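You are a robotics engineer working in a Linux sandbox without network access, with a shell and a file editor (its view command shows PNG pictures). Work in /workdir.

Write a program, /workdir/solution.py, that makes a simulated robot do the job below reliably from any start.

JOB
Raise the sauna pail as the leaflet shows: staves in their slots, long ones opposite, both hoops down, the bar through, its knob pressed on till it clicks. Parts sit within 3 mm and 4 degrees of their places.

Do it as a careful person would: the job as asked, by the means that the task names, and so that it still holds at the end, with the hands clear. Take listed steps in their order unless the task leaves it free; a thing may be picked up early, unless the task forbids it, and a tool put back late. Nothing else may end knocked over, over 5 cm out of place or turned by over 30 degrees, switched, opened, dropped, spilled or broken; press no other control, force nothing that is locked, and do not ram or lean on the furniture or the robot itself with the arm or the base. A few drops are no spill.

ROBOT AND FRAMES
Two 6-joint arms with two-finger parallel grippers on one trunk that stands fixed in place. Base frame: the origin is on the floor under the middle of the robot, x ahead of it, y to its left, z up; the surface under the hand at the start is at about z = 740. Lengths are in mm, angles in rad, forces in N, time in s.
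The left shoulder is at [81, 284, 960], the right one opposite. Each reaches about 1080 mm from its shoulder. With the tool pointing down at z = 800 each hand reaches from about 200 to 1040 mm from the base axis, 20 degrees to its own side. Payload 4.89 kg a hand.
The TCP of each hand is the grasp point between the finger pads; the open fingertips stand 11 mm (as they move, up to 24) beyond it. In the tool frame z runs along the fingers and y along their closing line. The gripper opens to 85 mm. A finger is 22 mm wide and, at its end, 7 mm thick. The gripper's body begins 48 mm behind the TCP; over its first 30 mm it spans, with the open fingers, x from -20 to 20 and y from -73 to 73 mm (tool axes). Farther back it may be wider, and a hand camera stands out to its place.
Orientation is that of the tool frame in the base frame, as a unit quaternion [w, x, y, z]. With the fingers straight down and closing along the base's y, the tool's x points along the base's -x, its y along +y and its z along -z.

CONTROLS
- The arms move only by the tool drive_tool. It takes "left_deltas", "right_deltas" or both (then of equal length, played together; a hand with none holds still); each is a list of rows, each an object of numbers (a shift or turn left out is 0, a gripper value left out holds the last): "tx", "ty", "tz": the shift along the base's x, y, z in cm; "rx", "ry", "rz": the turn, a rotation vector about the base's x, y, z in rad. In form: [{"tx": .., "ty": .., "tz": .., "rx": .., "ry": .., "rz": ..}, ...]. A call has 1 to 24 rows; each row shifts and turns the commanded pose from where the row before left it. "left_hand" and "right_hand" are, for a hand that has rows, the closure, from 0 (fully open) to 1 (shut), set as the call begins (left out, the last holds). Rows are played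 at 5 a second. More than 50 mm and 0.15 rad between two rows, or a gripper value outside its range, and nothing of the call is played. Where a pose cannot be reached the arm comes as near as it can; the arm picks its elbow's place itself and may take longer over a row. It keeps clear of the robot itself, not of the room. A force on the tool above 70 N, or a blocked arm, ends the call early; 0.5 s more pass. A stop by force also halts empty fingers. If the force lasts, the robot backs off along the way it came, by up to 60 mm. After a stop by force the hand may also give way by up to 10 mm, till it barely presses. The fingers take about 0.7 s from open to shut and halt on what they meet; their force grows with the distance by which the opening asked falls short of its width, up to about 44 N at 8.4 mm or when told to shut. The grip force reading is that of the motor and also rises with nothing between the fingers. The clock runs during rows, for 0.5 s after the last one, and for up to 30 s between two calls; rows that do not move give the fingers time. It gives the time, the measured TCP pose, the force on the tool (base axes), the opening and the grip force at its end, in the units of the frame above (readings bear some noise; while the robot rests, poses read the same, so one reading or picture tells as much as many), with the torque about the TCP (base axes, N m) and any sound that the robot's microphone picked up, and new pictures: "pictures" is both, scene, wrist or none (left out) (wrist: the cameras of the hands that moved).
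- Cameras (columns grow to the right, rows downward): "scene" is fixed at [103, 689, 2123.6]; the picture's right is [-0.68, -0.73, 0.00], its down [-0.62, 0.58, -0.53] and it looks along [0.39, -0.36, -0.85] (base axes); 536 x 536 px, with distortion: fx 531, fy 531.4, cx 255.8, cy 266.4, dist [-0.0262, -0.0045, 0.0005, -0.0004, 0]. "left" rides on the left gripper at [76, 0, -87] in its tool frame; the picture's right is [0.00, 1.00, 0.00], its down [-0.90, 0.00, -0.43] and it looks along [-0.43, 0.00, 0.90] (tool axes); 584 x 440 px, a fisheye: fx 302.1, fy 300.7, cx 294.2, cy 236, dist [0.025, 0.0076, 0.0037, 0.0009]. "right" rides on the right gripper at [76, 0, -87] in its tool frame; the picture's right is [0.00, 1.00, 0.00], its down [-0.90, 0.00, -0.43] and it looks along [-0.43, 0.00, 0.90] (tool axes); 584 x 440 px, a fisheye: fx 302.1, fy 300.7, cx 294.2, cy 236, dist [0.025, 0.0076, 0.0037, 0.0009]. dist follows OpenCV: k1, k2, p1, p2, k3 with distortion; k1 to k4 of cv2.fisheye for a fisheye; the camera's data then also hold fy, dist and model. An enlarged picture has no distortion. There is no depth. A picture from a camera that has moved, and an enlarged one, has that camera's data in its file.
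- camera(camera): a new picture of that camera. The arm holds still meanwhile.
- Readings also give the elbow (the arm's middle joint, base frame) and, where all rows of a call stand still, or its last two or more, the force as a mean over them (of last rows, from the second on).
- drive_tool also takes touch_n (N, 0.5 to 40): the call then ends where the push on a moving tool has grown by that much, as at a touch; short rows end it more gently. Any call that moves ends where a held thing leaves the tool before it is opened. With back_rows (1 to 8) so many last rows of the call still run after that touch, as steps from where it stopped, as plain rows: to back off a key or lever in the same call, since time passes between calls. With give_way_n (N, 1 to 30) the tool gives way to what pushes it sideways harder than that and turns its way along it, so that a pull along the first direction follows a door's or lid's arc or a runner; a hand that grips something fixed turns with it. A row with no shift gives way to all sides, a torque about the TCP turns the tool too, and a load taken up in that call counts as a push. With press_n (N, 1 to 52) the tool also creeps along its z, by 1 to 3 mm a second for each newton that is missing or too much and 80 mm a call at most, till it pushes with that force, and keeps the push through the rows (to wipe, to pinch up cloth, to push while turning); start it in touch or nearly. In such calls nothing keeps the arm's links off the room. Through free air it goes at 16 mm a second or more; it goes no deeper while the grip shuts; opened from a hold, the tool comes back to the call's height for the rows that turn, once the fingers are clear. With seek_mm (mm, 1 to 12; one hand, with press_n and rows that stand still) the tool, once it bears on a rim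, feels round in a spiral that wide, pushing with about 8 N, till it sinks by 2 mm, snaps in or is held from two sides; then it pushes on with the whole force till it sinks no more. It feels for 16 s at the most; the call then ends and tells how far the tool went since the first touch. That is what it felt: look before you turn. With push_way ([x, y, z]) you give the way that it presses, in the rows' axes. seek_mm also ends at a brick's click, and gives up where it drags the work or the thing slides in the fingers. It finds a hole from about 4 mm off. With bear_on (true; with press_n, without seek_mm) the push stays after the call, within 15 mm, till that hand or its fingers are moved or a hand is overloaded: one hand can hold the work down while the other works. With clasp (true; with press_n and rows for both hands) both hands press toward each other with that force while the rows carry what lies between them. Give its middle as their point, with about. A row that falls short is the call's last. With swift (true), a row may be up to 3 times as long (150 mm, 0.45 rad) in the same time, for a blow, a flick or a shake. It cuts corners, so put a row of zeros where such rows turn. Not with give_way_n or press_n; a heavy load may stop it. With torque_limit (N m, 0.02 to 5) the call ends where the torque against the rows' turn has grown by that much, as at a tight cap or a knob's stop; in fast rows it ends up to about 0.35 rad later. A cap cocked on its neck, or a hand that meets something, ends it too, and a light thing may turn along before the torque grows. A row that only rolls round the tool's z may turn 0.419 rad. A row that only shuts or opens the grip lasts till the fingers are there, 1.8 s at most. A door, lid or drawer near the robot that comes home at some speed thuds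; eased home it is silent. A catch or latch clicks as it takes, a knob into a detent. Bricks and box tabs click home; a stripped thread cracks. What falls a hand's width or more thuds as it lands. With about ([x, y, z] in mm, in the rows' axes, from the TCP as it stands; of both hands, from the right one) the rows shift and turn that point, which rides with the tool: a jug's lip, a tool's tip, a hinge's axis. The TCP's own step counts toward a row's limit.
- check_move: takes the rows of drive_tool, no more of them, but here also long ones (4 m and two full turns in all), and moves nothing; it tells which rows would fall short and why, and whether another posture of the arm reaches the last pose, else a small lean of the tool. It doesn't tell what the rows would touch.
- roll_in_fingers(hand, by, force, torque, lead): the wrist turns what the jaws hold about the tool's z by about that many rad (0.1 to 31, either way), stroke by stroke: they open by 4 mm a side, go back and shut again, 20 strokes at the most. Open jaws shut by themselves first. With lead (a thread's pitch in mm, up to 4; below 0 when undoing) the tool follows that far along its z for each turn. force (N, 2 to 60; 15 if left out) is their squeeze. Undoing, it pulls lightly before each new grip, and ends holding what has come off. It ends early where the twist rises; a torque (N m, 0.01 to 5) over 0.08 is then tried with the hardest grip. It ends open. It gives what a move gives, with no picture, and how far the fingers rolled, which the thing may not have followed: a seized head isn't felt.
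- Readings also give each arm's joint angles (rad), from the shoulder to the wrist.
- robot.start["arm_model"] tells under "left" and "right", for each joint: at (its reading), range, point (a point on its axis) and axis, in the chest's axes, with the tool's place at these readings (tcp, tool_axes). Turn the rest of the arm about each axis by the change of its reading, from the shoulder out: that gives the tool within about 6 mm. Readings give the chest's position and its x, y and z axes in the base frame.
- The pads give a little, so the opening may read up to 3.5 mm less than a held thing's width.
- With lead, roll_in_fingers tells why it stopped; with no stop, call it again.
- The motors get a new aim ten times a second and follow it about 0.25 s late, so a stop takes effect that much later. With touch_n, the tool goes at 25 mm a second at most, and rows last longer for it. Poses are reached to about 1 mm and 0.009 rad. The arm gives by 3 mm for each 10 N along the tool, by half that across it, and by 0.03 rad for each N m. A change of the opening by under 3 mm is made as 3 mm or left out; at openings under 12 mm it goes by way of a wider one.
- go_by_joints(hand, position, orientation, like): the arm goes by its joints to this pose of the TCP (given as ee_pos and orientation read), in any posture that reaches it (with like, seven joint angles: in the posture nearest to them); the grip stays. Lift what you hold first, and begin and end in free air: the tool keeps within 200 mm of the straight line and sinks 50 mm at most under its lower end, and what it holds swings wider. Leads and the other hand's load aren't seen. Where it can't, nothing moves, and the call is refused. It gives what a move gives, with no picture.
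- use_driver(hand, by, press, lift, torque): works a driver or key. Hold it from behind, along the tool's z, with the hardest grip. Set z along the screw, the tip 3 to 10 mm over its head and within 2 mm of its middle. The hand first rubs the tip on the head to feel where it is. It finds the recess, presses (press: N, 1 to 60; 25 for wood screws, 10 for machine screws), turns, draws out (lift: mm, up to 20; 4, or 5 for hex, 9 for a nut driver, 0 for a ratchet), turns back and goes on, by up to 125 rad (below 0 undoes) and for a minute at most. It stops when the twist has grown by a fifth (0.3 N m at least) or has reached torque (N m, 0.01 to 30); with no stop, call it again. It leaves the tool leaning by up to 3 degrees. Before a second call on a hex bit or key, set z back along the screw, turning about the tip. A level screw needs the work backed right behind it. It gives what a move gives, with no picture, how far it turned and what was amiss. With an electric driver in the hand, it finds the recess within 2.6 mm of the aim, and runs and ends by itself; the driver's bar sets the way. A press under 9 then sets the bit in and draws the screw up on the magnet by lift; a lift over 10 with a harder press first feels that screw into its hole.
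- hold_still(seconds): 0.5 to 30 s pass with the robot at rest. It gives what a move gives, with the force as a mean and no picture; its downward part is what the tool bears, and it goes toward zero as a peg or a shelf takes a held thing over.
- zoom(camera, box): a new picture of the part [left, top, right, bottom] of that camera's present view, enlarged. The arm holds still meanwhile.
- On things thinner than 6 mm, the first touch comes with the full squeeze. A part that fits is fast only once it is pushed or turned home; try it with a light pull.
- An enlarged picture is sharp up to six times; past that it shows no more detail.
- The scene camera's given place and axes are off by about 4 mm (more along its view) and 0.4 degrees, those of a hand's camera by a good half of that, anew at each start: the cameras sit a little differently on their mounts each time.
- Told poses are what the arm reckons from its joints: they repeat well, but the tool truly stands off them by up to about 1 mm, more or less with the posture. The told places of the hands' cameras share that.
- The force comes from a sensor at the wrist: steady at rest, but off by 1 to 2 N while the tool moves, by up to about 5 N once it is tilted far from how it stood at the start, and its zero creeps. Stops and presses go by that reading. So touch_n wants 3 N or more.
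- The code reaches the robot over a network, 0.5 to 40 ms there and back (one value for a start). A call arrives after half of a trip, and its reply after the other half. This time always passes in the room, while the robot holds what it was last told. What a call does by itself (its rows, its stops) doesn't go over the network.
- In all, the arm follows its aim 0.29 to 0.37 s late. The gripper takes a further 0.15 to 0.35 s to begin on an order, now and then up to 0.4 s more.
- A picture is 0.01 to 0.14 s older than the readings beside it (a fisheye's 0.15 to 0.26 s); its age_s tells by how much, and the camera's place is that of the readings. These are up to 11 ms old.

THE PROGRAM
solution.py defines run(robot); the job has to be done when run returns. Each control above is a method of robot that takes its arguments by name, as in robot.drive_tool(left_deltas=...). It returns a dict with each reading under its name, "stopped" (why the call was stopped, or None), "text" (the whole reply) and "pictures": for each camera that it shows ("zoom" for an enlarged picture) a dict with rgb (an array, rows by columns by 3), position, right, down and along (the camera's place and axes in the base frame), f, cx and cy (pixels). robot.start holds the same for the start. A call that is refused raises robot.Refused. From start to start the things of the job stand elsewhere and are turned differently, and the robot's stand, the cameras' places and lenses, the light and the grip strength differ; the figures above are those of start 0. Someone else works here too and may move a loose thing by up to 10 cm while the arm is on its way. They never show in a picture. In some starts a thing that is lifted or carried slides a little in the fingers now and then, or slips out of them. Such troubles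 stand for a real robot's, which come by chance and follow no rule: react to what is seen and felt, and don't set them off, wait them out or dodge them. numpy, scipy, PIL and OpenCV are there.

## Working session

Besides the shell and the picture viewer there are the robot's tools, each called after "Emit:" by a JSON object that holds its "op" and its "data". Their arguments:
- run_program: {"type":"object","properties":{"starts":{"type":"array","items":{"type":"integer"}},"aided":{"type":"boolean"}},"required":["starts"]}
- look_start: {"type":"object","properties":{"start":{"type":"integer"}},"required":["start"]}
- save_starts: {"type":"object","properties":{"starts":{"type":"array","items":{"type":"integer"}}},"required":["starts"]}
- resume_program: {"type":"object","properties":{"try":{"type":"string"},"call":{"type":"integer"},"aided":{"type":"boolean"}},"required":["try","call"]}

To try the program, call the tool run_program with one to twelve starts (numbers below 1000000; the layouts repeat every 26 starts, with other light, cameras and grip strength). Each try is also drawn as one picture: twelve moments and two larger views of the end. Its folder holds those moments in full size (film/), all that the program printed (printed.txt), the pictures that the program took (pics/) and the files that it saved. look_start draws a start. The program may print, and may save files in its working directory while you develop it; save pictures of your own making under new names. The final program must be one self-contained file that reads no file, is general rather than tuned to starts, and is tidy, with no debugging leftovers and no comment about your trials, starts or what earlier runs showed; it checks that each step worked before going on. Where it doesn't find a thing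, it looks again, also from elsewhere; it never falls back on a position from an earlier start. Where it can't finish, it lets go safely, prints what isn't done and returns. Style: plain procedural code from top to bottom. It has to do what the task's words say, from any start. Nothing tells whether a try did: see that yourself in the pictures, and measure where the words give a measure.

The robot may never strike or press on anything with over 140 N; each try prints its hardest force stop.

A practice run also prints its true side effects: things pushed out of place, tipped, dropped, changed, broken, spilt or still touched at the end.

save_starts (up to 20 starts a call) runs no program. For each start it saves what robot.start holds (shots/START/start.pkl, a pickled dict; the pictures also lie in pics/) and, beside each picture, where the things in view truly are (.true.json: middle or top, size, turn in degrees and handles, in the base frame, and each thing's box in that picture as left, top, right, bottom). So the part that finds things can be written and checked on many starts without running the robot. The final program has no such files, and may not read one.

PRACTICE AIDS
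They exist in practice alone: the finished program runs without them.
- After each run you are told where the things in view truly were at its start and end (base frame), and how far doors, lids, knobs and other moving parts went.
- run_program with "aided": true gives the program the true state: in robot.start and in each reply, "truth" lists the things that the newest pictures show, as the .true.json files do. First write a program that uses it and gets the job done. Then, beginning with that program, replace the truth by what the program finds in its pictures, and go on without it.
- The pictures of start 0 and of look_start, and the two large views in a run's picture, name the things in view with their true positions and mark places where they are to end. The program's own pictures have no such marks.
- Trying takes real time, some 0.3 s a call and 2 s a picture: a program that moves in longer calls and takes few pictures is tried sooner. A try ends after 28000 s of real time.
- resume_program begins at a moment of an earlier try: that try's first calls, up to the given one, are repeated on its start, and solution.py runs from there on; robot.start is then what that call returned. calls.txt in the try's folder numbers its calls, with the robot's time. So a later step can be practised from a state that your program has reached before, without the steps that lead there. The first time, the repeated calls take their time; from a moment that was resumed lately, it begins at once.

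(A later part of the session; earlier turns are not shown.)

```bash
cd /workdir/dev; cat p1_kin.py p3_cam.py p4_fit.py
```

```text
# ---------------------------------------------------------------- the arms
UPPER_ARM, FOREARM, WRIST_LINK, TOOL_LENGTH, WRIST_OFFSET = 425.0, 392.0, 100.0, 242.05, 134.0
SHOULDER_HEIGHT = 960.0
JOINT_LOW = np.array([-1.6, -0.7, 0.16, -1.08, 0.3, -2.98])
JOINT_HIGH = np.array([1.6, 1.9, 2.75, 4.68, 2.25, 2.98])
OPEN = 85.0
CAMERA = pose_of([76, 0, -87], axes_from([-0.4302, 0, 0.9027], [-0.9027, 0, -0.4302]))


def forward(hand, q):
    """Tool poses, and the joints' places from the shoulder to the wrist, for joint angles q."""
    s, q = SIDE[hand], np.atleast_2d(q)
    out, across = heading(-s * q[:, 0]), heading(np.pi / 2 - s * q[:, 0])

    def lean(angle):
        return np.sin(angle)[:, None] * out + np.cos(angle)[:, None] * EZ

    pitch = q[:, 1] + q[:, 2] - q[:, 3]
    link, down, inward = lean(pitch + np.pi / 2), -lean(pitch), -s * across
    root = arms[hand]["root"]
    elbow = root + UPPER_ARM * lean(q[:, 1])
    wrist1 = elbow + FOREARM * lean(q[:, 1] + q[:, 2])
    wrist2 = wrist1 + WRIST_OFFSET * inward
    wrist3 = wrist2 + WRIST_LINK * link
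    cos5, sin5 = np.cos(q[:, 4:5]), np.sin(q[:, 4:5])
    z = sin5 * down + cos5 * inward
    x = -link * np.cos(q[:, 5:]) - (s * sin5 * across + cos5 * down) * np.sin(q[:, 5:])
    joints = [root + 138 * inward, elbow + 138 * inward, elbow + 7 * inward, wrist1 + 7 * inward, wrist2, wrist3]
    return pose_of(wrist3 + TOOL_LENGTH * z, np.stack([x, np.cross(z, x), z], -1)), joints


def inverse(hand, T):
    """Joint angles, elbow up, for tool poses T; NaN where they are out of reach."""
    s, T = SIDE[hand], np.reshape(T, (-1, 4, 4))
    x, z = T[:, :3, 0], T[:, :3, 2]
    wrist = T[:, :3, 3] - TOOL_LENGTH * z - arms[hand]["root"]
    with np.errstate(invalid="ignore", divide="ignore"):
        swing = np.arctan2(wrist[:, 1], wrist[:, 0]) + s * np.arcsin(WRIST_OFFSET / length(wrist[:, :2]))
        out, across = heading(swing), heading(swing + np.pi / 2)
        cos5 = -s * (z * across).sum(1, keepdims=True)
        sin5 = np.sqrt(1 - cos5 ** 2)
        down = (z + s * cos5 * across) / sin5
        pitch = np.arctan2(-(down * out).sum(1), -down[:, 2])
        link = np.cos(pitch)[:, None] * out - np.sin(pitch)[:, None] * EZ
        roll = np.arctan2(-(x * (s * sin5 * across + cos5 * down)).sum(1), -(x * link).sum(1))
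        wrist = wrist - WRIST_LINK * link
        far, high = (wrist * out).sum(1), wrist[:, 2]
        bend = np.arccos((far ** 2 + high ** 2 - UPPER_ARM ** 2 - FOREARM ** 2) / (2 * UPPER_ARM * FOREARM))
        lift = np.arctan2(far, high) - np.arctan2(FOREARM * np.sin(bend), UPPER_ARM + FOREARM * np.cos(bend))
        nod = (lift + bend - pitch + 1.33) % (2 * np.pi) - 1.33
        return np.stack([-s * swing, lift, bend, nod, np.arccos(cos5[:, 0]), roll], -1)


def wrist_clear(q):
    """Whether the forearm and the wrist's housings stay well above the bench."""
    forearm = q[..., 1] + q[..., 2]
    wrist = SHOULDER_HEIGHT + UPPER_ARM * np.cos(q[..., 1]) + FOREARM * np.cos(forearm)
    return np.minimum(wrist, wrist - WRIST_LINK * np.sin(forearm - q[..., 3])) > TABLE + 95


def within_limits(q):
    return ((q > JOINT_LOW) & (q < JOINT_HIGH)).all(-1) & wrist_clear(q)


def reaches(hand, *poses):
    """Whether the hand can pass through all these poses without unwinding a joint."""
    q = [inverse(hand, T) for T in poses]
    return np.all([within_limits(a) & (np.abs(a - q[0]).max(1) < 1.2) for a in q], 0)


def joint_cost(q, start):
    """Grows with the way from start to q, and near the ends of the joints' ranges."""
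    room = np.minimum(q - JOINT_LOW, JOINT_HIGH - q)
    return length((q - start) * [1.5, 1.5, 1.2, 1, 1, 0.8]) + 4 * np.clip(0.25 - room, 0, None).sum(-1)


# ---------------------------------------------------------------- keeping clear
def fingertip(width):
    """How far the fingertips stand beyond the TCP at this opening."""
    return min(24.0, np.sqrt(57.15 ** 2 - (width / 2 - 5.2) ** 2) - 32.8)


def hand_balls(width):
    """The gripper as balls (x, y, z, radius) in the tool frame, the pads first."""
    tip, y = fingertip(width), width / 2
    parts = [grid(np.linspace(-7.5, 7.5, 5), [y + 3.5], tip - np.array([3.5, 8, 13, 19, 26, 33]), [3.5]),
             grid([-2.5, 2.5], [y + 7.5], tip - np.array([12, 19, 26, 33]), [4.8]),
             grid([-7, 0, 7], [y + 7, y + 19], [tip - 45], [7.5])]
    elbow = np.array([61 + width / 8, -75])
    for t in np.linspace(0.25, 1, 4):
        outer = (1 - t) * np.array([y + 19, tip - 45]) + t * (elbow - [6, 0])
        inner = (1 - t) * np.array([y + 7, tip - 45]) + t * np.array([13, -72])
        parts += [grid([-7, 7], outer[:1], outer[1:], [8.5]), grid([-12, 0, 12], inner[:1], inner[1:], [7.5])]
    parts += [grid([-8, 0, 8], [7, 20], [-60], [12]), grid([0], [12, 36], [-78], [20]),
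              grid([-42], [8], [-90, -114], [18])]
    half = np.concatenate([np.stack(part, -1) for part in parts])
    middle = [[0, 0, z, 41] for z in (-118, -148, -178, -208)] + [[0, 0, -240, 46], [0, 0, -268, 46]]
    middle += [[82, 0, -100, 24], [52, 0, -112, 14]]
    balls = np.concatenate([half, half * [1, -1, 1, 1], middle])
    return balls[np.argsort(balls[:, 3] > 3.5, kind="stable")]


def carried_balls(T, balls):
    placed = apply(T, balls[:, :3])
    return np.concatenate([placed, np.broadcast_to(balls[:, 3:], placed.shape[:-1] + (1,))], -1)


def link_balls(joints):
    """The arm up to its wrist as balls: upper arm, forearm and the wrist's housings."""
    links = [(0, 1, np.linspace(0, 1, 8), 66), (1, 2, [0.5, 1.1], 66), (2, 3, np.linspace(0.15, 0.9, 8), 48),
             (3, 4, [-0.2, 0.1, 0.45, 0.75], 48), (4, 5, [-0.25, 0.1, 0.55], 48)]
    centres = [joints[a] + t * (joints[b] - joints[a]) for a, b, steps, _ in links for t in steps]
    radii = np.array([radius for _, _, steps, radius in links for _ in steps], float)
    centres = np.stack(centres, 1)
    return np.concatenate([centres, np.broadcast_to(radii[:, None], centres.shape[:-1] + (1,))], -1)


def tool_balls(hand):
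    """Gripper and load in the tool frame, without the finest balls."""
    balls = hand_balls(arms[hand]["width"])
    tips = grid([0], np.array([-1, 1]) * (arms[hand]["width"] / 2 + 4), [-4, 12], [13])
    return np.concatenate([balls[balls[:, 3] > 8], np.stack(tips, -1), arms[hand]["load"]])


def arm_balls(hand, q):
    T, joints = forward(hand, q)
    return np.concatenate([link_balls(joints), carried_balls(T, tool_balls(hand))], 1)


def ball_gap(a, b):
    """Least gap between two sets of balls, for each of their leading indices."""
    a, b = a.astype(np.float32), b.astype(np.float32)
    square = ((a[..., :3] ** 2).sum(-1)[..., :, None] + (b[..., :3] ** 2).sum(-1)[..., None, :]
              - 2 * a[..., :3] @ np.swapaxes(b[..., :3], -1, -2))
    return (np.sqrt(np.maximum(square, 0)) - a[..., :, None, 3] - b[..., None, :, 3]).min((-1, -2))


def box(T, low, high):
    """An obstacle between two corners in the frame T: its middle pose and half sizes."""
    low, high = np.array(low, float), np.array(high, float)
    return T @ pose_of((low + high) / 2), (high - low) / 2


def box_top(T, half):
    return T[2, 3] + np.abs(T[2, :3]) @ half


def box_gaps(balls, boxes, far=30.0):
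    """Gap of each ball to the nearest box, up to far."""
    flat = balls.reshape(-1, 4)
    gaps = np.full(len(flat), far)
    low, high = (flat[:, :3] - flat[:, 3:]).T.copy(), (flat[:, :3] + flat[:, 3:]).T.copy()
    lowest, highest = low.min(1, initial=np.inf), high.max(1, initial=-np.inf)
    for T, half in boxes:
        extent = np.abs(T[:3, :3]) @ half + far
        start, end = T[:3, 3] - extent, T[:3, 3] + extent
        if (lowest < end).all() and (highest > start).all():
            near = np.flatnonzero((low < end[:, None]).all(0) & (high > start[:, None]).all(0))
            d = np.abs((flat[near, :3] - T[:3, 3]) @ T[:3, :3]) - half
            gap = length(np.maximum(d, 0)) + np.minimum(d.max(1, initial=-np.inf), 0) - flat[near, 3]
            gaps[near] = np.minimum(gaps[near], gap)
    return gaps.reshape(balls.shape[:-1])


def hand_gap(T, width, boxes, far=6.0):
    """Least gap of the gripper at the tool poses T to the boxes, up to far."""
    return box_gaps(carried_balls(T, hand_balls(width)), boxes, far).min(-1)


def links_gap(hand, T, boxes):
    """Least gap of the arm, up to its wrist, to the boxes at each of the tool poses T."""
    return box_gaps(link_balls(forward(hand, inverse(hand, T))[1]), boxes).min(1, initial=30)


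def room_gap(hand, q, boxes):
    """Least gap of the arm in postures q to the table, the boxes and itself."""
    balls = arm_balls(hand, q)
    gaps = np.minimum(box_gaps(balls, boxes), balls[..., 2] - balls[..., 3] - TABLE).min(1)
    return np.minimum(gaps, ball_gap(balls[:, :17], balls[:, 25:]) - 10)


def arm_gap(hand, q, other_q=None):
    """Least gap between the two arms; the other stands still unless its postures are given."""
    other = OTHER[hand]
    return ball_gap(arm_balls(hand, q), arm_balls(other, posture(other) if other_q is None else other_q))


def posture(hand):
    """Joint angles at the pose that the hand was last told."""
    q = inverse(hand, arms[hand]["aim"])[0]
    return q if np.abs(q - arms[hand]["q"]).max() < 0.3 else arms[hand]["q"]


# ---------------------------------------------------------------- cameras
def make_view(picture, camera):
    """A picture with its camera's pose as told; the mount's error is added by camera_pose."""
    axes = np.stack([picture["right"], picture["down"], picture["along"]], -1)
    return {"rgb": np.asarray(picture["rgb"]), "camera": camera,
            "told": pose_of(picture["position"], Rotation.from_matrix(axes).as_matrix()),
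            "focal": np.array([picture["f"], picture.get("fy", picture["f"])]),
            "centre": np.array([picture["cx"], picture["cy"]]),
            "model": picture.get("model"), "dist": picture.get("dist")}


def camera_pose(view):
    return view["told"] @ world["mount"].get(view["camera"], np.eye(4))


def to_pixels(view, d):
    """Pixels of points given in the camera's own axes."""
    if view["model"] == "fisheye":
        r = np.hypot(d[..., 0], d[..., 1]) + 1e-9
        t = np.arctan2(r, d[..., 2])
        bent = t * np.polyval(np.append(view["dist"][::-1], 1), t * t)
        xy = d[..., :2] * (bent / r)[..., None]
    else:
        xy = d[..., :2] / np.maximum(d[..., 2:], 1e-3)
        if view["model"]:
            r2 = np.minimum((xy * xy).sum(-1, keepdims=True), 2)
            xy = xy * (1 + view["dist"][0] * r2 + view["dist"][1] * r2 * r2)
    return xy * view["focal"] + view["centre"]


def project(view, points):
    T = camera_pose(view)
    return to_pixels(view, (points - T[:3, 3]) @ T[:3, :3])


def in_picture(view, uv, margin=2):
    height, width = view["rgb"].shape[:2]
    return ((uv[..., 0] > margin) & (uv[..., 0] < width - 1 - margin)
            & (uv[..., 1] > margin) & (uv[..., 1] < height - 1 - margin))


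def sample(image, uv, border=cv2.BORDER_REPLICATE):
    """The image's values at the pixels uv, of any shape."""
    flat = np.clip(uv, -9, 9999).reshape(-1, 2).astype(np.float32)
    padded = np.zeros((len(flat) // 1024 + 1, 1024, 2), np.float32)
    padded.reshape(-1, 2)[:len(flat)] = flat
    values = cv2.remap(image, padded, None, cv2.INTER_LINEAR, borderMode=border)
    return values.reshape((-1,) + image.shape[2:])[:len(flat)].reshape(uv.shape[:-1] + image.shape[2:])


def level_grid(low, high, z, step):
    """Points of a level plane; rows run along x and columns along y."""
    x, y = np.meshgrid(np.arange(low[0], high[0], step), np.arange(low[1], high[1], step), indexing="ij")
    return np.stack([x, y, np.full_like(x, z, dtype=float)], -1)


def arm_depths(view):
    """For each pixel of the view, how far off the robot's own arms cover it, in steps of 4 mm up to 255."""
    depths = np.full(view["rgb"].shape[:2], 255, np.uint8)
    balls = [carried_balls(arms[hand]["pose"], hand_balls(arms[hand]["width"])) for hand in HANDS]
    balls += [link_balls(forward(hand, arms[hand]["q"])[1])[0] for hand in HANDS if hand != view["camera"]]
    balls = carried_balls(invert(camera_pose(view)), np.concatenate(balls))
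    balls = balls[balls[:, 2] > np.maximum(balls[:, 3] + 12, 0.25 * length(balls[:, :3]))]
    for ball in balls[np.argsort(-length(balls[:, :3]))]:
        rim = ball[:3] + (ball[3] + 1) * heading(np.arange(12) * np.pi / 6) @ axes_from(ball[:3], EY).T
        corners = np.clip(to_pixels(view, rim), -4000, 4000).astype(np.int32)
        cv2.fillConvexPoly(depths, corners, int(min(255, length(ball[:3]) / 4)))
    return depths


def in_sight(view, points, uv, margin=2):
    """Which points, seen at the pixels uv, lie in the picture with no arm in front of them."""
    far = np.minimum(length(points - camera_pose(view)[:3, 3]) / 4 + 1.5, 254)
    return in_picture(view, uv, margin) & (sample(view["arms at"], uv) > far)


def take_view(robot, hand, points=None):
    """A picture of the hand's camera, enlarged to the points if there are any."""
    if points is None:
        view = make_view(robot.camera(camera=hand)["pictures"][hand], hand)
    else:
        lens = arms[hand]["lens"]
        uv = to_pixels(lens, apply(invert(arms[hand]["pose"] @ CAMERA), points))
        size = np.array(lens["rgb"].shape[1::-1])
        low = np.clip(uv.min(0) - 3, 0, size - 40)
        high = np.clip(uv.max(0) + 3, low + 39, size)
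        view = make_view(robot.zoom(camera=hand, box=[int(v) for v in (*low, *high)])["pictures"]["zoom"], hand)
    view["arms at"] = arm_depths(view)
    trace_view(view)  #DEV
    return view


def around(centre, radius):
    """Points on a level circle, to enlarge a picture to."""
    return centre + radius * heading(np.linspace(0, 2 * np.pi, 8, endpoint=False))


def look_pose(hand, target, eye, start=None, other_q=None):
    """A tool pose that has the camera near eye and the target in view, clear of the fingers."""
    start = posture(hand) if start is None else start
    nearer = unit((arms[hand]["root"] - eye) * [1, 1, 0])
    spin, above, back = grid(np.arange(16) * np.pi / 8, [0.2, 0.34, 0.48], [0, 35, 70, 110, 160, 220, 300])
    eyes = eye + back[:, None] * nearer
    sight = apply(pose_of(0 * EX, CAMERA[:3, :3]), np.stack([0 * above, -np.sin(above), np.cos(above)], -1))
    R = axes_from(target - eyes, EX) @ rotation(spin[:, None] * EZ) @ np.swapaxes(axes_from(sight, EY), 1, 2)
    T = pose_of(eyes - R @ CAMERA[:3, 3], R)
    q = inverse(hand, T)
    cost = np.where(within_limits(q), joint_cost(q, start) + back / 30 + 2 * np.abs(above - 0.34), np.inf)
    boxes = obstacles()
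    for k in np.argsort(cost)[:80]:
        if (np.isfinite(cost[k]) and room_gap(hand, q[k], boxes)[0] > 15
                and (other_q is None or arm_gap(hand, q[k], other_q).min() > 55)):
            return T[k]
    return None


# ---------------------------------------------------------------- fitting edges to pictures
def edge_hits(view, points, tangents, reach, sign=0):
    """Looks across model edges, up to reach pixels, for the picture's edges.

    Gives the pixels found, the edges' normals and a weight for each. A sign up to 1 favours edges that
    get redder towards their normal, as light wood does; one down to -1 those that get less green, as dark wood does.
    """
    uv = project(view, points)
    along = unit(project(view, points + 0.5 * tangents) - uv)
    normal = np.stack([-along[:, 1], along[:, 0]], -1)
    spacing = max(1.0, reach / 14)
    offsets = spacing * np.arange(-int(reach / spacing) - 2, int(reach / spacing) + 3)
    spots = (uv[:, None, None] + offsets[None, :, None, None] * normal[:, None, None]
             + np.array([-3, -1, 1, 3])[None, None, :, None] * along[:, None, None])
    colours = sample(view["rgb"], spots).astype(np.float32).mean(2)
    change = (colours[:, 2:] - colours[:, :-2]) / (colours[:, 2:] + colours[:, :-2] + 60).mean(2, keepdims=True)
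    sign = np.reshape(sign, (-1, 1))
    strength = length(change) * (1 - 0.85 * np.abs(sign) * np.where(sign > 0, change[..., 0] < 0, change[..., 1] > 0))
    middle, offsets = strength[:, 1:-1], offsets[2:-2]
    peak = (middle >= strength[:, :-2]) & (middle >= strength[:, 2:]) & (middle > 0.02)
    merit = peak * np.sqrt(np.clip(middle, 0, 0.25)) * np.exp(-0.5 * (offsets / (0.7 * reach)) ** 2)
    best, rows = merit.argmax(1), np.arange(len(uv))
    before, top, after = (strength[rows, best + k] for k in range(3))
    found = uv + normal * (offsets[best] + spacing * np.clip(
        0.5 * (after - before) / np.maximum(2 * top - before - after, 1e-6), -0.5, 0.5))[:, None]
    usable = (merit[rows, best] > 0) & in_sight(view, points, found, 4)
    return found, normal, usable * np.clip(top / 0.1, 0, 1)


def solve(misses, weights, start, spread, tolerance, rounds=3):
    """Robust least squares; spread tells how far each value is expected to lie from zero."""
    x, size = start.copy(), np.minimum(spread, 1.0) * 1e-3
    for k in range(rounds):
        miss = misses(x)
        if k == 0:
            slopes = np.stack([(misses(x + step) - miss) / step.sum() for step in np.diag(size)], -1)
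        w = weights / (1 + (miss / tolerance) ** 2) ** 2
        x += np.linalg.solve(slopes.T @ (w[:, None] * slopes) + np.diag(spread ** -2.0),
                             -slopes.T @ (w * miss) - x / spread ** 2)
    return x


def nudge(x):
    """The pose change of three shifts and a rotation vector."""
    return pose_of(x[:3], rotation(x[3:6]))


def scale_of(view, point):
    """Pixels for each mm at a point."""
    d = apply(invert(camera_pose(view)), point)
    return view["focal"][0] / max(length(d) if view["model"] == "fisheye" else d[2], 20)


def outline(corners, spacing, closed=True):
    """Points and tangents along the sides of a polygon."""
    corners = np.array(corners, float)
    points, tangents = [], []
    for a, b in zip(corners if closed else corners[:-1], np.roll(corners, -1, 0)):
        count = max(1, int(round(length(b - a) / spacing)))
        points.append(a + (np.arange(count)[:, None] + 0.5) / count * (b - a))
        tangents.append(np.tile(unit(b - a), (count, 1)))
    return np.concatenate(points), np.concatenate(tangents)


def slot_frame(k):
    """Slot k in the base's frame: x points outward."""
    return turned(EZ * k * PITCH) @ shift(x=SLOT_RADIUS)


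def slot_edges(frames):
    a, b = SLOT_WIDTH / 2, SLOT_LENGTH / 2
    points, tangents = outline([(a, b, 0), (-a, b, 0), (-a, -b, 0), (a, -b, 0)], 4.5)
    return (np.concatenate([apply(T, points) for T in frames]),
            np.concatenate([tangents @ T[:3, :3].T for T in frames]))


# ---------------------------------------------------------------- the base and the cameras' mounts
def spot_base(view):
    """How clearly the view shows a ring of slots, and the ring's pose."""
    step = 2.0
    points = level_grid((400, -450), (1100, 450), TABLE + BASE_HEIGHT, step)
    red = sample(view["rgb"], project(view, points), cv2.BORDER_CONSTANT)[..., 0].astype(np.float32)
    wood = cv2.morphologyEx(red, cv2.MORPH_CLOSE, np.ones((9, 9)))
    dark = np.clip((wood - red) / (wood + 40), 0, 0.5)
    x, y = np.meshgrid(*2 * [np.arange(-46, 47) * step], indexing="ij")
    ring = np.exp(-0.5 * ((np.hypot(x, y) - SLOT_RADIUS) / 3.5) ** 2)
    wave = ring * np.exp(1j * SLOTS * np.arctan2(y, x)) / ring.sum()
    answer = cv2.filter2D(dark, -1, wave.real) + 1j * cv2.filter2D(dark, -1, wave.imag)
    best = np.unravel_index(np.abs(answer).argmax(), answer.shape)
    return np.abs(answer[best]), pose_of(points[best], rotation(EZ * np.angle(answer[best]) / SLOTS))


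def fit_mount(hand, views):
    """Fits the camera's mounting error and the base's pose to views of the slots."""
    points, tangents = slot_edges([slot_frame(k) for k in range(SLOTS)])
    spots = [spot_base(view)[1] for view in views]
    start = spots[int(np.argsort([length((T - world["base"])[:3, 3]) for T in spots])[len(spots) // 2])]
    hits = []
    for view, T in zip(views, spots):
        for reach in (2.5, 1.2, 0.6):
            scale = scale_of(view, T[:3, 3])
            found, normal, weight = edge_hits(view, apply(T, points), tangents @ T[:3, :3].T, reach * scale + 1, 1)

            def misses(x):
                return ((project(view, apply(T @ nudge(x), points)) - found) * normal).sum(1) / scale

            T = T @ nudge(solve(misses, 9 * weight, np.zeros(6), np.array([5, 5, 5, 0.02, 0.02, 0.02]), reach / 2))
        weight = weight * (np.abs(misses(np.zeros(6))) < 0.4)
        trace("slots", hand, round(weight.mean(), 2), T[:3, 3], np.abs(misses(np.zeros(6)))[weight > 0].mean())  #DEV
        if weight.mean() > 0.25 and length((T - start)[:3, 3]) < 15:
            hits.append((view, found, normal, weight, scale))
    if len(hits) < 3:
        return None

    def misses(x):
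        placed = apply(start @ nudge(x[6:]), points)
        return np.concatenate([((to_pixels(view, apply(invert(view["told"] @ nudge(x)), placed)) - found)
                                * normal).sum(1) / scale for view, found, normal, _, scale in hits])

    x, spread = np.zeros(12), np.array([2.5, 2.5, 2.5, 0.005, 0.005, 0.005, 9, 9, 0.7, 0.002, 0.002, 0.03])
    for tolerance in (20, 5, 2):
        x = solve(misses, 0.25 * np.concatenate([hit[3] for hit in hits]), x, spread, tolerance)
    world["mount"][hand] = nudge(x)
    w = np.concatenate([hit[3] for hit in hits]); trace("mount", hand, x[:3], x[3:6] * 1000, (start @ nudge(x[6:]))[:3, 3], x[9:] * 1000, "rms", np.sqrt((misses(x) ** 2 * w).sum() / w.sum()))  #DEV
    return start @ nudge(x[6:])
```

```bash
cd /workdir/dev; cat p8_stave.py | head -330
```

```text
# ---------------------------------------------------------------- looking
class Trouble(Exception):
    """A step didn't go as planned."""


def move(robot, goals, widths=None, still=1):
    arrived = all(T is not None for T in goals.values()) and travel(robot, goals, widths, still)
    for hand in goals:
        if arms[hand]["held"]:
            require_hold(hand)
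    if not arrived:
        raise Trouble("the arms found no way")


def calibrate(robot, hand):
    """Learns from views of the slots how the hand's camera sits, and where the base is for this arm."""
    centre, side, views = world["base"][:3, 3], SIDE[hand], []
    q = inverse(hand, pose_of(centre + [-60, 60 * side, 150], axes_from(-EZ, EY)))[0]
    for roll, eye in ((-2.3, (0, 0, 260)), (-0.8, (-170, 0, 230)), (-0.8, (0, 0, 260)), (0.8, (0, 0, 260)),
                      (0.8, (-30, 170 * side, 230)), (2.3, (0, 0, 260))):
        T = look_pose(hand, centre, centre + eye, start=np.append(q[:5], roll))
        if T is not None and travel(robot, {hand: T}, still=2):
            views.append(take_view(robot, hand, around(centre, 102)))
    for _ in range(2):
        world["bases"][hand] = fit_mount(hand, views) if views else None
    if world["bases"][hand] is None:
        raise Trouble("the base's slots weren't seen clearly")


def survey(robot, rows=2):
    """Views of the whole bench, which is split into patches: a list of their centres, radii and views."""
    patches, steps = [], np.arange(rows) - (rows - 1) / 2
    ways, radius = heading(0.7 * world["surveys"] + np.pi * np.array([1, 1 / 3, -1 / 3])), 430 / rows
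    world["surveys"] += 1
    for k, y in enumerate(640 / rows * steps):
        for x in 50 + 560 / rows * steps[::(-1) ** k]:
            centres = {hand: world["base"][:3, 3] + [x, 320 * SIDE[hand] + y, -10] for hand in HANDS}
            views = {hand: [] for hand in HANDS}
            for eye in (280 * ways + 800 * EZ) / rows:
                goals = {hand: look_pose(hand, centre, centre + eye) for hand, centre in centres.items()}
                goals = {hand: T for hand, T in goals.items() if T is not None}
                if travel(robot, goals, {hand: OPEN for hand in HANDS}, still=2):
                    for hand in goals:
                        views[hand].append(take_view(robot, hand, around(centres[hand], radius)))
            patches += [(centres[hand], radius, views[hand]) for hand in HANDS if len(views[hand]) > 1]
    if not patches:
        raise Trouble("no place to look at the bench from")
    return patches


def take_stock(robot, rows=2):
    """Surveys the bench and enters all that stands or lies on it."""
    patches = survey(robot, rows)
    views = [view for _, _, some in patches for view in some]
    if not world["fixed"]:
        find_fixed(views)
    find_easel(views)
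    found = [stave for centre, radius, some in patches for stave in find_staves(
        some, centre, radius, [view for other, _, more in patches if other is not centre for view in more])
        ] if len(world["placed"]) < SLOTS else []
    world["staves"], world["fresh"] = [], []
    for stave in sorted(found, key=lambda stave: -stave["grade"]):
        if not any(clash(other, stave) for other in world["staves"]):
            world["staves"].append(stave)
    trace("survey", len(world["staves"]), "views", views[0]["n"], [(s["kind"][0], *stave_centre(s).round().tolist(), round(float(s["grade"]), 2)) for s in world["staves"]])  #DEV
    for name in MODELS:
        if name not in world["fitted"]:
            guesses = level_guesses(name, views, world["base"][:3, 3] + 60 * EX, np.array([360, 680]))
            grade, T = find_thing(name, views, guesses)
            if grade > 0.5:
                world["things"][name] = T


def look_at(robot, hand, centre, radius, height=260.0):
    """Three views, from different sides, of what lies within the radius round centre."""
    back, views = unit((arms[hand]["root"] - centre) * [1, 1, 0]), []
    for angle in (1.9, 0.0, -1.9):
        eye = centre + 0.38 * height * rotation(angle * EZ) @ back + height * EZ
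        T = look_pose(hand, centre, eye)
        if T is not None and travel(robot, {hand: T}, {hand: OPEN}, still=2):
            views.append(take_view(robot, hand, around(centre, radius)))
    if len(views) < 2:
        raise Trouble("no place to look from")
    return views


def look_for_staves(robot, hand, centre, radius=125.0):
    """Brings the list of loose staves up to date round centre, and marks those just seen."""
    centre = np.append(centre[:2], TABLE + 15)
    views = look_at(robot, hand, centre, radius, max(260, 1.9 * radius))

    def shown(stave):
        return np.mean([in_picture(view, project(view, stave_core(stave))).mean() for view in views])

    seen = [stave for stave in find_staves(views, centre, radius) if shown(stave) > 0.8]
    kept = [stave for stave in world["staves"] if shown(stave) < 0.9 and not any(clash(other, stave) for other in seen)]
    world["staves"], world["fresh"] = seen + kept, seen
    trace("look", hand, centre[:2], "views", views[0]["n"], "left", len(world["staves"]), [(s["kind"][0], *stave_centre(s).round().tolist(), round(float(s["grade"]), 2)) for s in seen])  #DEV


def pail_view(robot, hand, points):
    """A view of points at the pail; they and the view's camera are in the pail's frame."""
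    view = take_view(robot, hand, apply(world["bases"][hand], points))
    view["told"] = invert(world["bases"][hand]) @ view["told"]
    return view


def view_pail(robot, points, eyes):
    """Views of points at the pail from eyes, given as hand and place from the points' middle."""
    target, views = (points.min(0) + points.max(0)) / 2, []
    for hand, eye in eyes:
        base, other = world["bases"][hand], OTHER[hand]
        other_q = posture(other)[None] if arms[other]["engaged"] else None
        T = look_pose(hand, apply(base, target), apply(base, target + eye), other_q=other_q)
        if T is not None and travel(robot, {hand: T}, {hand: OPEN}, still=2):
            views.append(pail_view(robot, hand, points))
    if len(views) < 2:
        raise Trouble("no place to look at the pail from")
    return views


def spot_turn(views):
    """Grade and pose, in the pail's frame as it was, of the base with the staves that stand in it."""
    model = joined([(STANDING[world["placed"][slot]] if slot in world["placed"] else SLOT, slot_frame(slot))
                    for slot in range(SLOTS)])
    model["pivot"], spread = np.zeros(3), (0.2, 0.2, 0.2, 0.001, 0.001, 0.03)
    fits = [fit_model(model, turned(angle * EZ), views, (2.5, 1.5, 1.0), 0, spread) for angle in 0.04 * np.arange(-5, 6)]
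    T, grade = max(fits, key=lambda fit: fit[1])
    trace("base views", views[0]["n"], round(grade, 2), T[:3, 3], "deg", round(np.degrees(T[1, 0]), 2), np.array([g for _, g in fits]))  #DEV
    return grade, T


def look_at_base(robot):
    """Brings the base's pose up to date, for it can turn between its cleats. Gives the views."""
    free = [hand for hand in HANDS if not arms[hand]["held"]]
    move(robot, {hand: rest_pose(hand) for hand in HANDS})
    eyes = [(hand, (x, y * SIDE[hand], 270)) for (x, y), hand in zip(((-150, 60), (30, 150), (0, -20), (-150, -110)), 4 * free)]
    views = view_pail(robot, np.vstack([around(z * EZ, 104) for z in (0, TOP["short"])]), eyes)
    grade, T = spot_turn(views)
    world["base in doubt"] = False
    if grade > 0.35 and abs(T[1, 0]) > 0.008:
        turn = turned(np.arctan2(T[1, 0], T[0, 0]) * EZ)
        world["base"], world["bases"] = world["base"] @ turn, {hand: base @ turn for hand, base in world["bases"].items()}
        for view in views:
            view["told"] = invert(turn) @ view["told"]
    return views


# ---------------------------------------------------------------- holding
def hold(hand, kind, grip, width, lead=0.03):
    """Notes that the hand holds a thing whose pose in the tool frame is grip.

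    By lead the pictures so far favour this way round of the thing over the others.
    """
    arms[hand]["held"] = {"kind": kind, "grip": grip, "width": width, "lead": lead}
    arms[hand]["load"] = carried_balls(grip, load_balls(kind))


def load_balls(kind):
    if kind in HOOP_SIZES:
        return np.hstack([circle(93)[::4] + 10 * EZ, np.full((24, 1), 16)])
    if kind in STAVES:
        return np.stack(grid([0], [-9, 9], np.append(np.arange(-2, TOP[kind] - 8, 12), TOP[kind] - 8), [11]), -1)
    return np.stack(grid([0], [0], np.arange(-9, BAR_LENGTH, 12) if kind == "bar" else [10], [12]), -1)


def holder():
    """The hand that has a load, if any."""
    return next((hand for hand in HANDS if arms[hand]["held"]), None)


def holds(hand):
    held = arms[hand]["held"]
    return held is not None and -4.5 < arms[hand]["width"] - held["width"] < 3.5


def require_hold(hand):
    if not holds(hand):
        raise Trouble("the part slipped out of the %s hand" % hand)


def forget_load(hand):
    arms[hand].update(held=None, load=np.zeros((0, 4)), engaged=False)


def between_pads(kind, grip, width):
    """The grip of a part once the pads have squared and centred it."""
    if kind in HOOP_SIZES:
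        wall = apply(grip, unit(invert(grip)[:3, 3] * [1, 1, 0]) * np.mean(HOOP_SIZES[kind][:2]))
        return shift(y=-wall[1]) @ grip
    if kind not in STAVES:
        return shift(y=-grip[1, 3]) @ grip
    across = grip[:3, int(width > 25)]
    across = across * np.sign(across[1])
    grip = turned(np.cross(across, EY) * np.arccos(min(1.0, across[1])) / (length(np.cross(across, EY)) + 1e-9)) @ grip
    return shift(y=-apply(grip, np.array([-1.5 * (width < 12.5), 0, 0]))[1]) @ grip


def held_pose(hand):
    return arms[hand]["pose"] @ arms[hand]["held"]["grip"]


def fit_held(held, tool, T, views, slipped=False):
    """Pose and grade of a held part as the views show it near T, or else where it may have slipped to from there."""
    kind, by_faces = held["kind"], held["kind"] in STAVES and held["width"] < 12.5
    sign, spread = (0.5, (6, 6, 6, 0.1, 0.1, 0.001 if by_faces else 0.15)) if kind in STAVES else (0, (6, 6, 6, 0.03, 0.03, 0.001))
    starts = [tool @ between_pads(kind, invert(tool) @ T, held["width"]) if by_faces else T]
    if slipped:
        slips = [turned(angle * tool[:3, 1], tool[:3, 3]) @ starts[0] @ shift(z=way)
                 for angle, way in zip(*grid([0, -0.12, 0.12, -0.26, 0.26, -0.42, 0.42], [0, -9, 9, -20, 20]))]
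        rough = [fit_model(PARTS[kind], slip, views, (7, 4, 2.5), sign, spread) for slip in slips]
        starts = [start for start, _ in sorted(rough, key=lambda fit: -fit[1])[:2]]
    found, grade = max((fit_model(PARTS[kind], start, views, (5 - slipped, 3, 1.8, 1.0), sign, spread) for start in starts),
                       key=lambda fit: fit[1])
    return found, grade - 0.06 * slipped


def locate_held(robot, holder, judge):
    """Looks with both cameras how a part sits in the hand. Gives its pose as the judge's arm reckons."""
    held = arms[holder]["held"]
    kind, T, tool = held["kind"], held_pose(holder), arms[holder]["pose"]
    views = [take_view(robot, hand, surroundings(kind, T, 18)) for hand in (judge, OTHER[judge])]
    views[1]["told"] = pose_of((world["bases"][judge] - world["bases"][OTHER[judge]])[:3, 3]) @ views[1]["told"]
    middle = pose_of(middle_of(kind))
    flips = FLIPS if kind in STAVES else FLIPS[::2] if kind == "knob" else FLIPS[:1]
    starts = [T @ middle @ np.diag(signs + (1,)) @ invert(middle) for signs in flips]
    fits = [fit_held(held, tool, start, views) for start in starts]
    if max(grade for _, grade in fits) < 0.6:
        fits = [max(fit, fit_held(held, tool, start, views, True), key=lambda fit: fit[1]) for fit, start in zip(fits, starts)]
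    scores = np.array([grade + held["lead"] * (k == 0) for k, (_, grade) in enumerate(fits)])
    found, grade = fits[scores.argmax()]
    d = invert(T) @ found; trace("held", holder, judge, "views", views[0]["n"], kind, round(grade, 2), d[:3, 3], np.degrees(turn_between(np.eye(4), d)), "w", arms[holder]["width"], scores)  #DEV
    if grade < 0.36:
        raise Trouble("the part in the hand wasn't seen clearly")
    hold(holder, kind, invert(tool) @ found, held["width"], scores.max() - np.sort(np.append(scores, 0))[-2])
    return found


# ---------------------------------------------------------------- picking up and putting down
def reach_down(robot, hand, T, force=5.0, still=0):
    """Moves gently to T and stops at a touch. Gives the way that was left."""
    reply = go(robot, hand, T, step=5.0, touch_n=force, still=still)
    left = length((T - arms[hand]["pose"])[:3, 3]) if reply["stopped"] else 0.0
    if reply["stopped"]: trace("   touched", hand, "left", round(left, 1), arms[hand]["force"])  #DEV
    return left


def feel_down(robot, hand, T, most, still=0):
    """Takes the empty fingers to T. Where they stop more than most short of it, the place is noted as taken."""
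    left = reach_down(robot, hand, T, still=still)
    if left > most:
        half, tip = arms[hand]["width"] / 2, fingertip(arms[hand]["width"])
        world["bumps"] += [box(arms[hand]["pose"], (-10, y - 3, tip), (10, y + 3, tip + left)) for y in (-half - 4, half + 4)]
        raise Trouble("the fingers met something on their way down")
    return left


def trim(robot, hand, T, point, trimmed=np.eye(4), way=EZ):
    """Shifts the aim from trimmed @ T till a point of the tool is read in line, along way, with its place at T."""
    for _ in range(3):
        miss = apply(T, point) - apply(arms[hand]["pose"], point)
        miss -= way * (miss @ way)
        trace("      trim", miss, arms[hand]["force"])  #DEV
        if length(miss) < 0.6 or length(arms[hand]["force"]) > 4:
            break
        trimmed = pose_of(0.8 * miss) @ trimmed
        go(robot, hand, trimmed @ T, still=1)
    return trimmed


def back_off(robot, hand, back=35.0, up=55.0):
    T = arms[hand]["aim"] @ shift(z=-back)
    go(robot, hand, T, shift(z=up) @ T)


def take(robot, kind, S, plan, covers=()):
    """Shuts the fingers on the part that is at the pose S, after a last look at it."""
    if not np.isfinite(plan["cost"]):
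        raise Trouble("a part can't be taken where it is")
    hand, T = plan["hand"], plan["tool"]
    trace("pick", hand, kind, apply(S, middle_of(kind)), round(plan["cost"], 1), plan.get("info"), plan["opening"])  #DEV
    move(robot, {hand: approach(T)[0]}, {hand: plan["opening"]})
    feel_down(robot, hand, approach(T)[1], 1.0, still=1)
    view, upright = take_view(robot, hand, surroundings(kind, S, 10)), np.abs(S[2, :3]) > 0.7
    spread = np.append(2 - 1.7 * upright, 0.001 + 0.02 * upright)
    found, grade = fit_model(PARTS[kind], S, [view], (4, 2.5, 1.5), int(kind in STAVES), spread, covers)
    drift = apply(found, middle_of(kind)) - apply(S, middle_of(kind))
    trace("   check view", view["n"], round(grade, 2), drift)  #DEV
    if grade < 0.4 or length(drift) > 5:
        raise Trouble("the part isn't where it was")
    S, T = pose_of(drift * [1, 1, 0]) @ S, pose_of(drift * [1, 1, 0]) @ T
    feel_down(robot, hand, approach(T)[2], 1.0)
    if feel_down(robot, hand, T, 4.5):
        go(robot, hand, arms[hand]["aim"] @ shift(z=-2.0))
    set_width(robot, hand, 0)
    world["taken at"] = arms[hand]["pose"]
    hold(hand, kind, between_pads(kind, invert(arms[hand]["pose"]) @ S, plan["width"]), plan["width"])
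    trace("   shut", arms[hand]["width"], arms[hand]["force"])  #DEV


def pick_up(robot, kind, S, plan, covers=()):
    take(robot, kind, S, plan, covers)
    hand = plan["hand"]
    if holds(hand):
        go(robot, hand, shift(z=20) @ arms[hand]["aim"], step=7.0)
        go(robot, hand, shift(z=55) @ arms[hand]["aim"], step=20.0)
    if not holds(hand):
        raise Trouble("the part didn't stay in the fingers")


def drag(robot, plan):
    """Presses on a stave with the shut fingertips and draws it along."""
    hand, T = plan["hand"], plan["tool"]
    trace("drag", hand, T[:3, 3], T[:3, 2], plan["way"], round(plan["cost"], 1))  #DEV
    move(robot, {hand: approach(T)[0]}, {hand: 0})
    feel_down(robot, hand, approach(T)[2], 1.0)
    if not 0 < reach_down(robot, hand, T @ shift(z=7), 4.0) < 18:
        raise Trouble("the stave wasn't felt where it was seen")
    go(robot, hand, pose_of(plan["way"]) @ arms[hand]["aim"], step=5.0, press_n=8.0, push_way=[0, 0, -1])
    trace("   dragged", arms[hand]["pose"][:3, 3], arms[hand]["force"])  #DEV
    back_off(robot, hand)


def park(robot, hand, T):
    """Lays what the hand holds down, with the tool at T."""
    held = arms[hand]["held"]
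    if T is None:
        raise Trouble("there is no free place to lay a part down")
    trace("park", hand, T[:3, 3], T[:3, 2], (T @ held["grip"])[:3, 2])  #DEV
    move(robot, {hand: shift(z=70) @ T})
```

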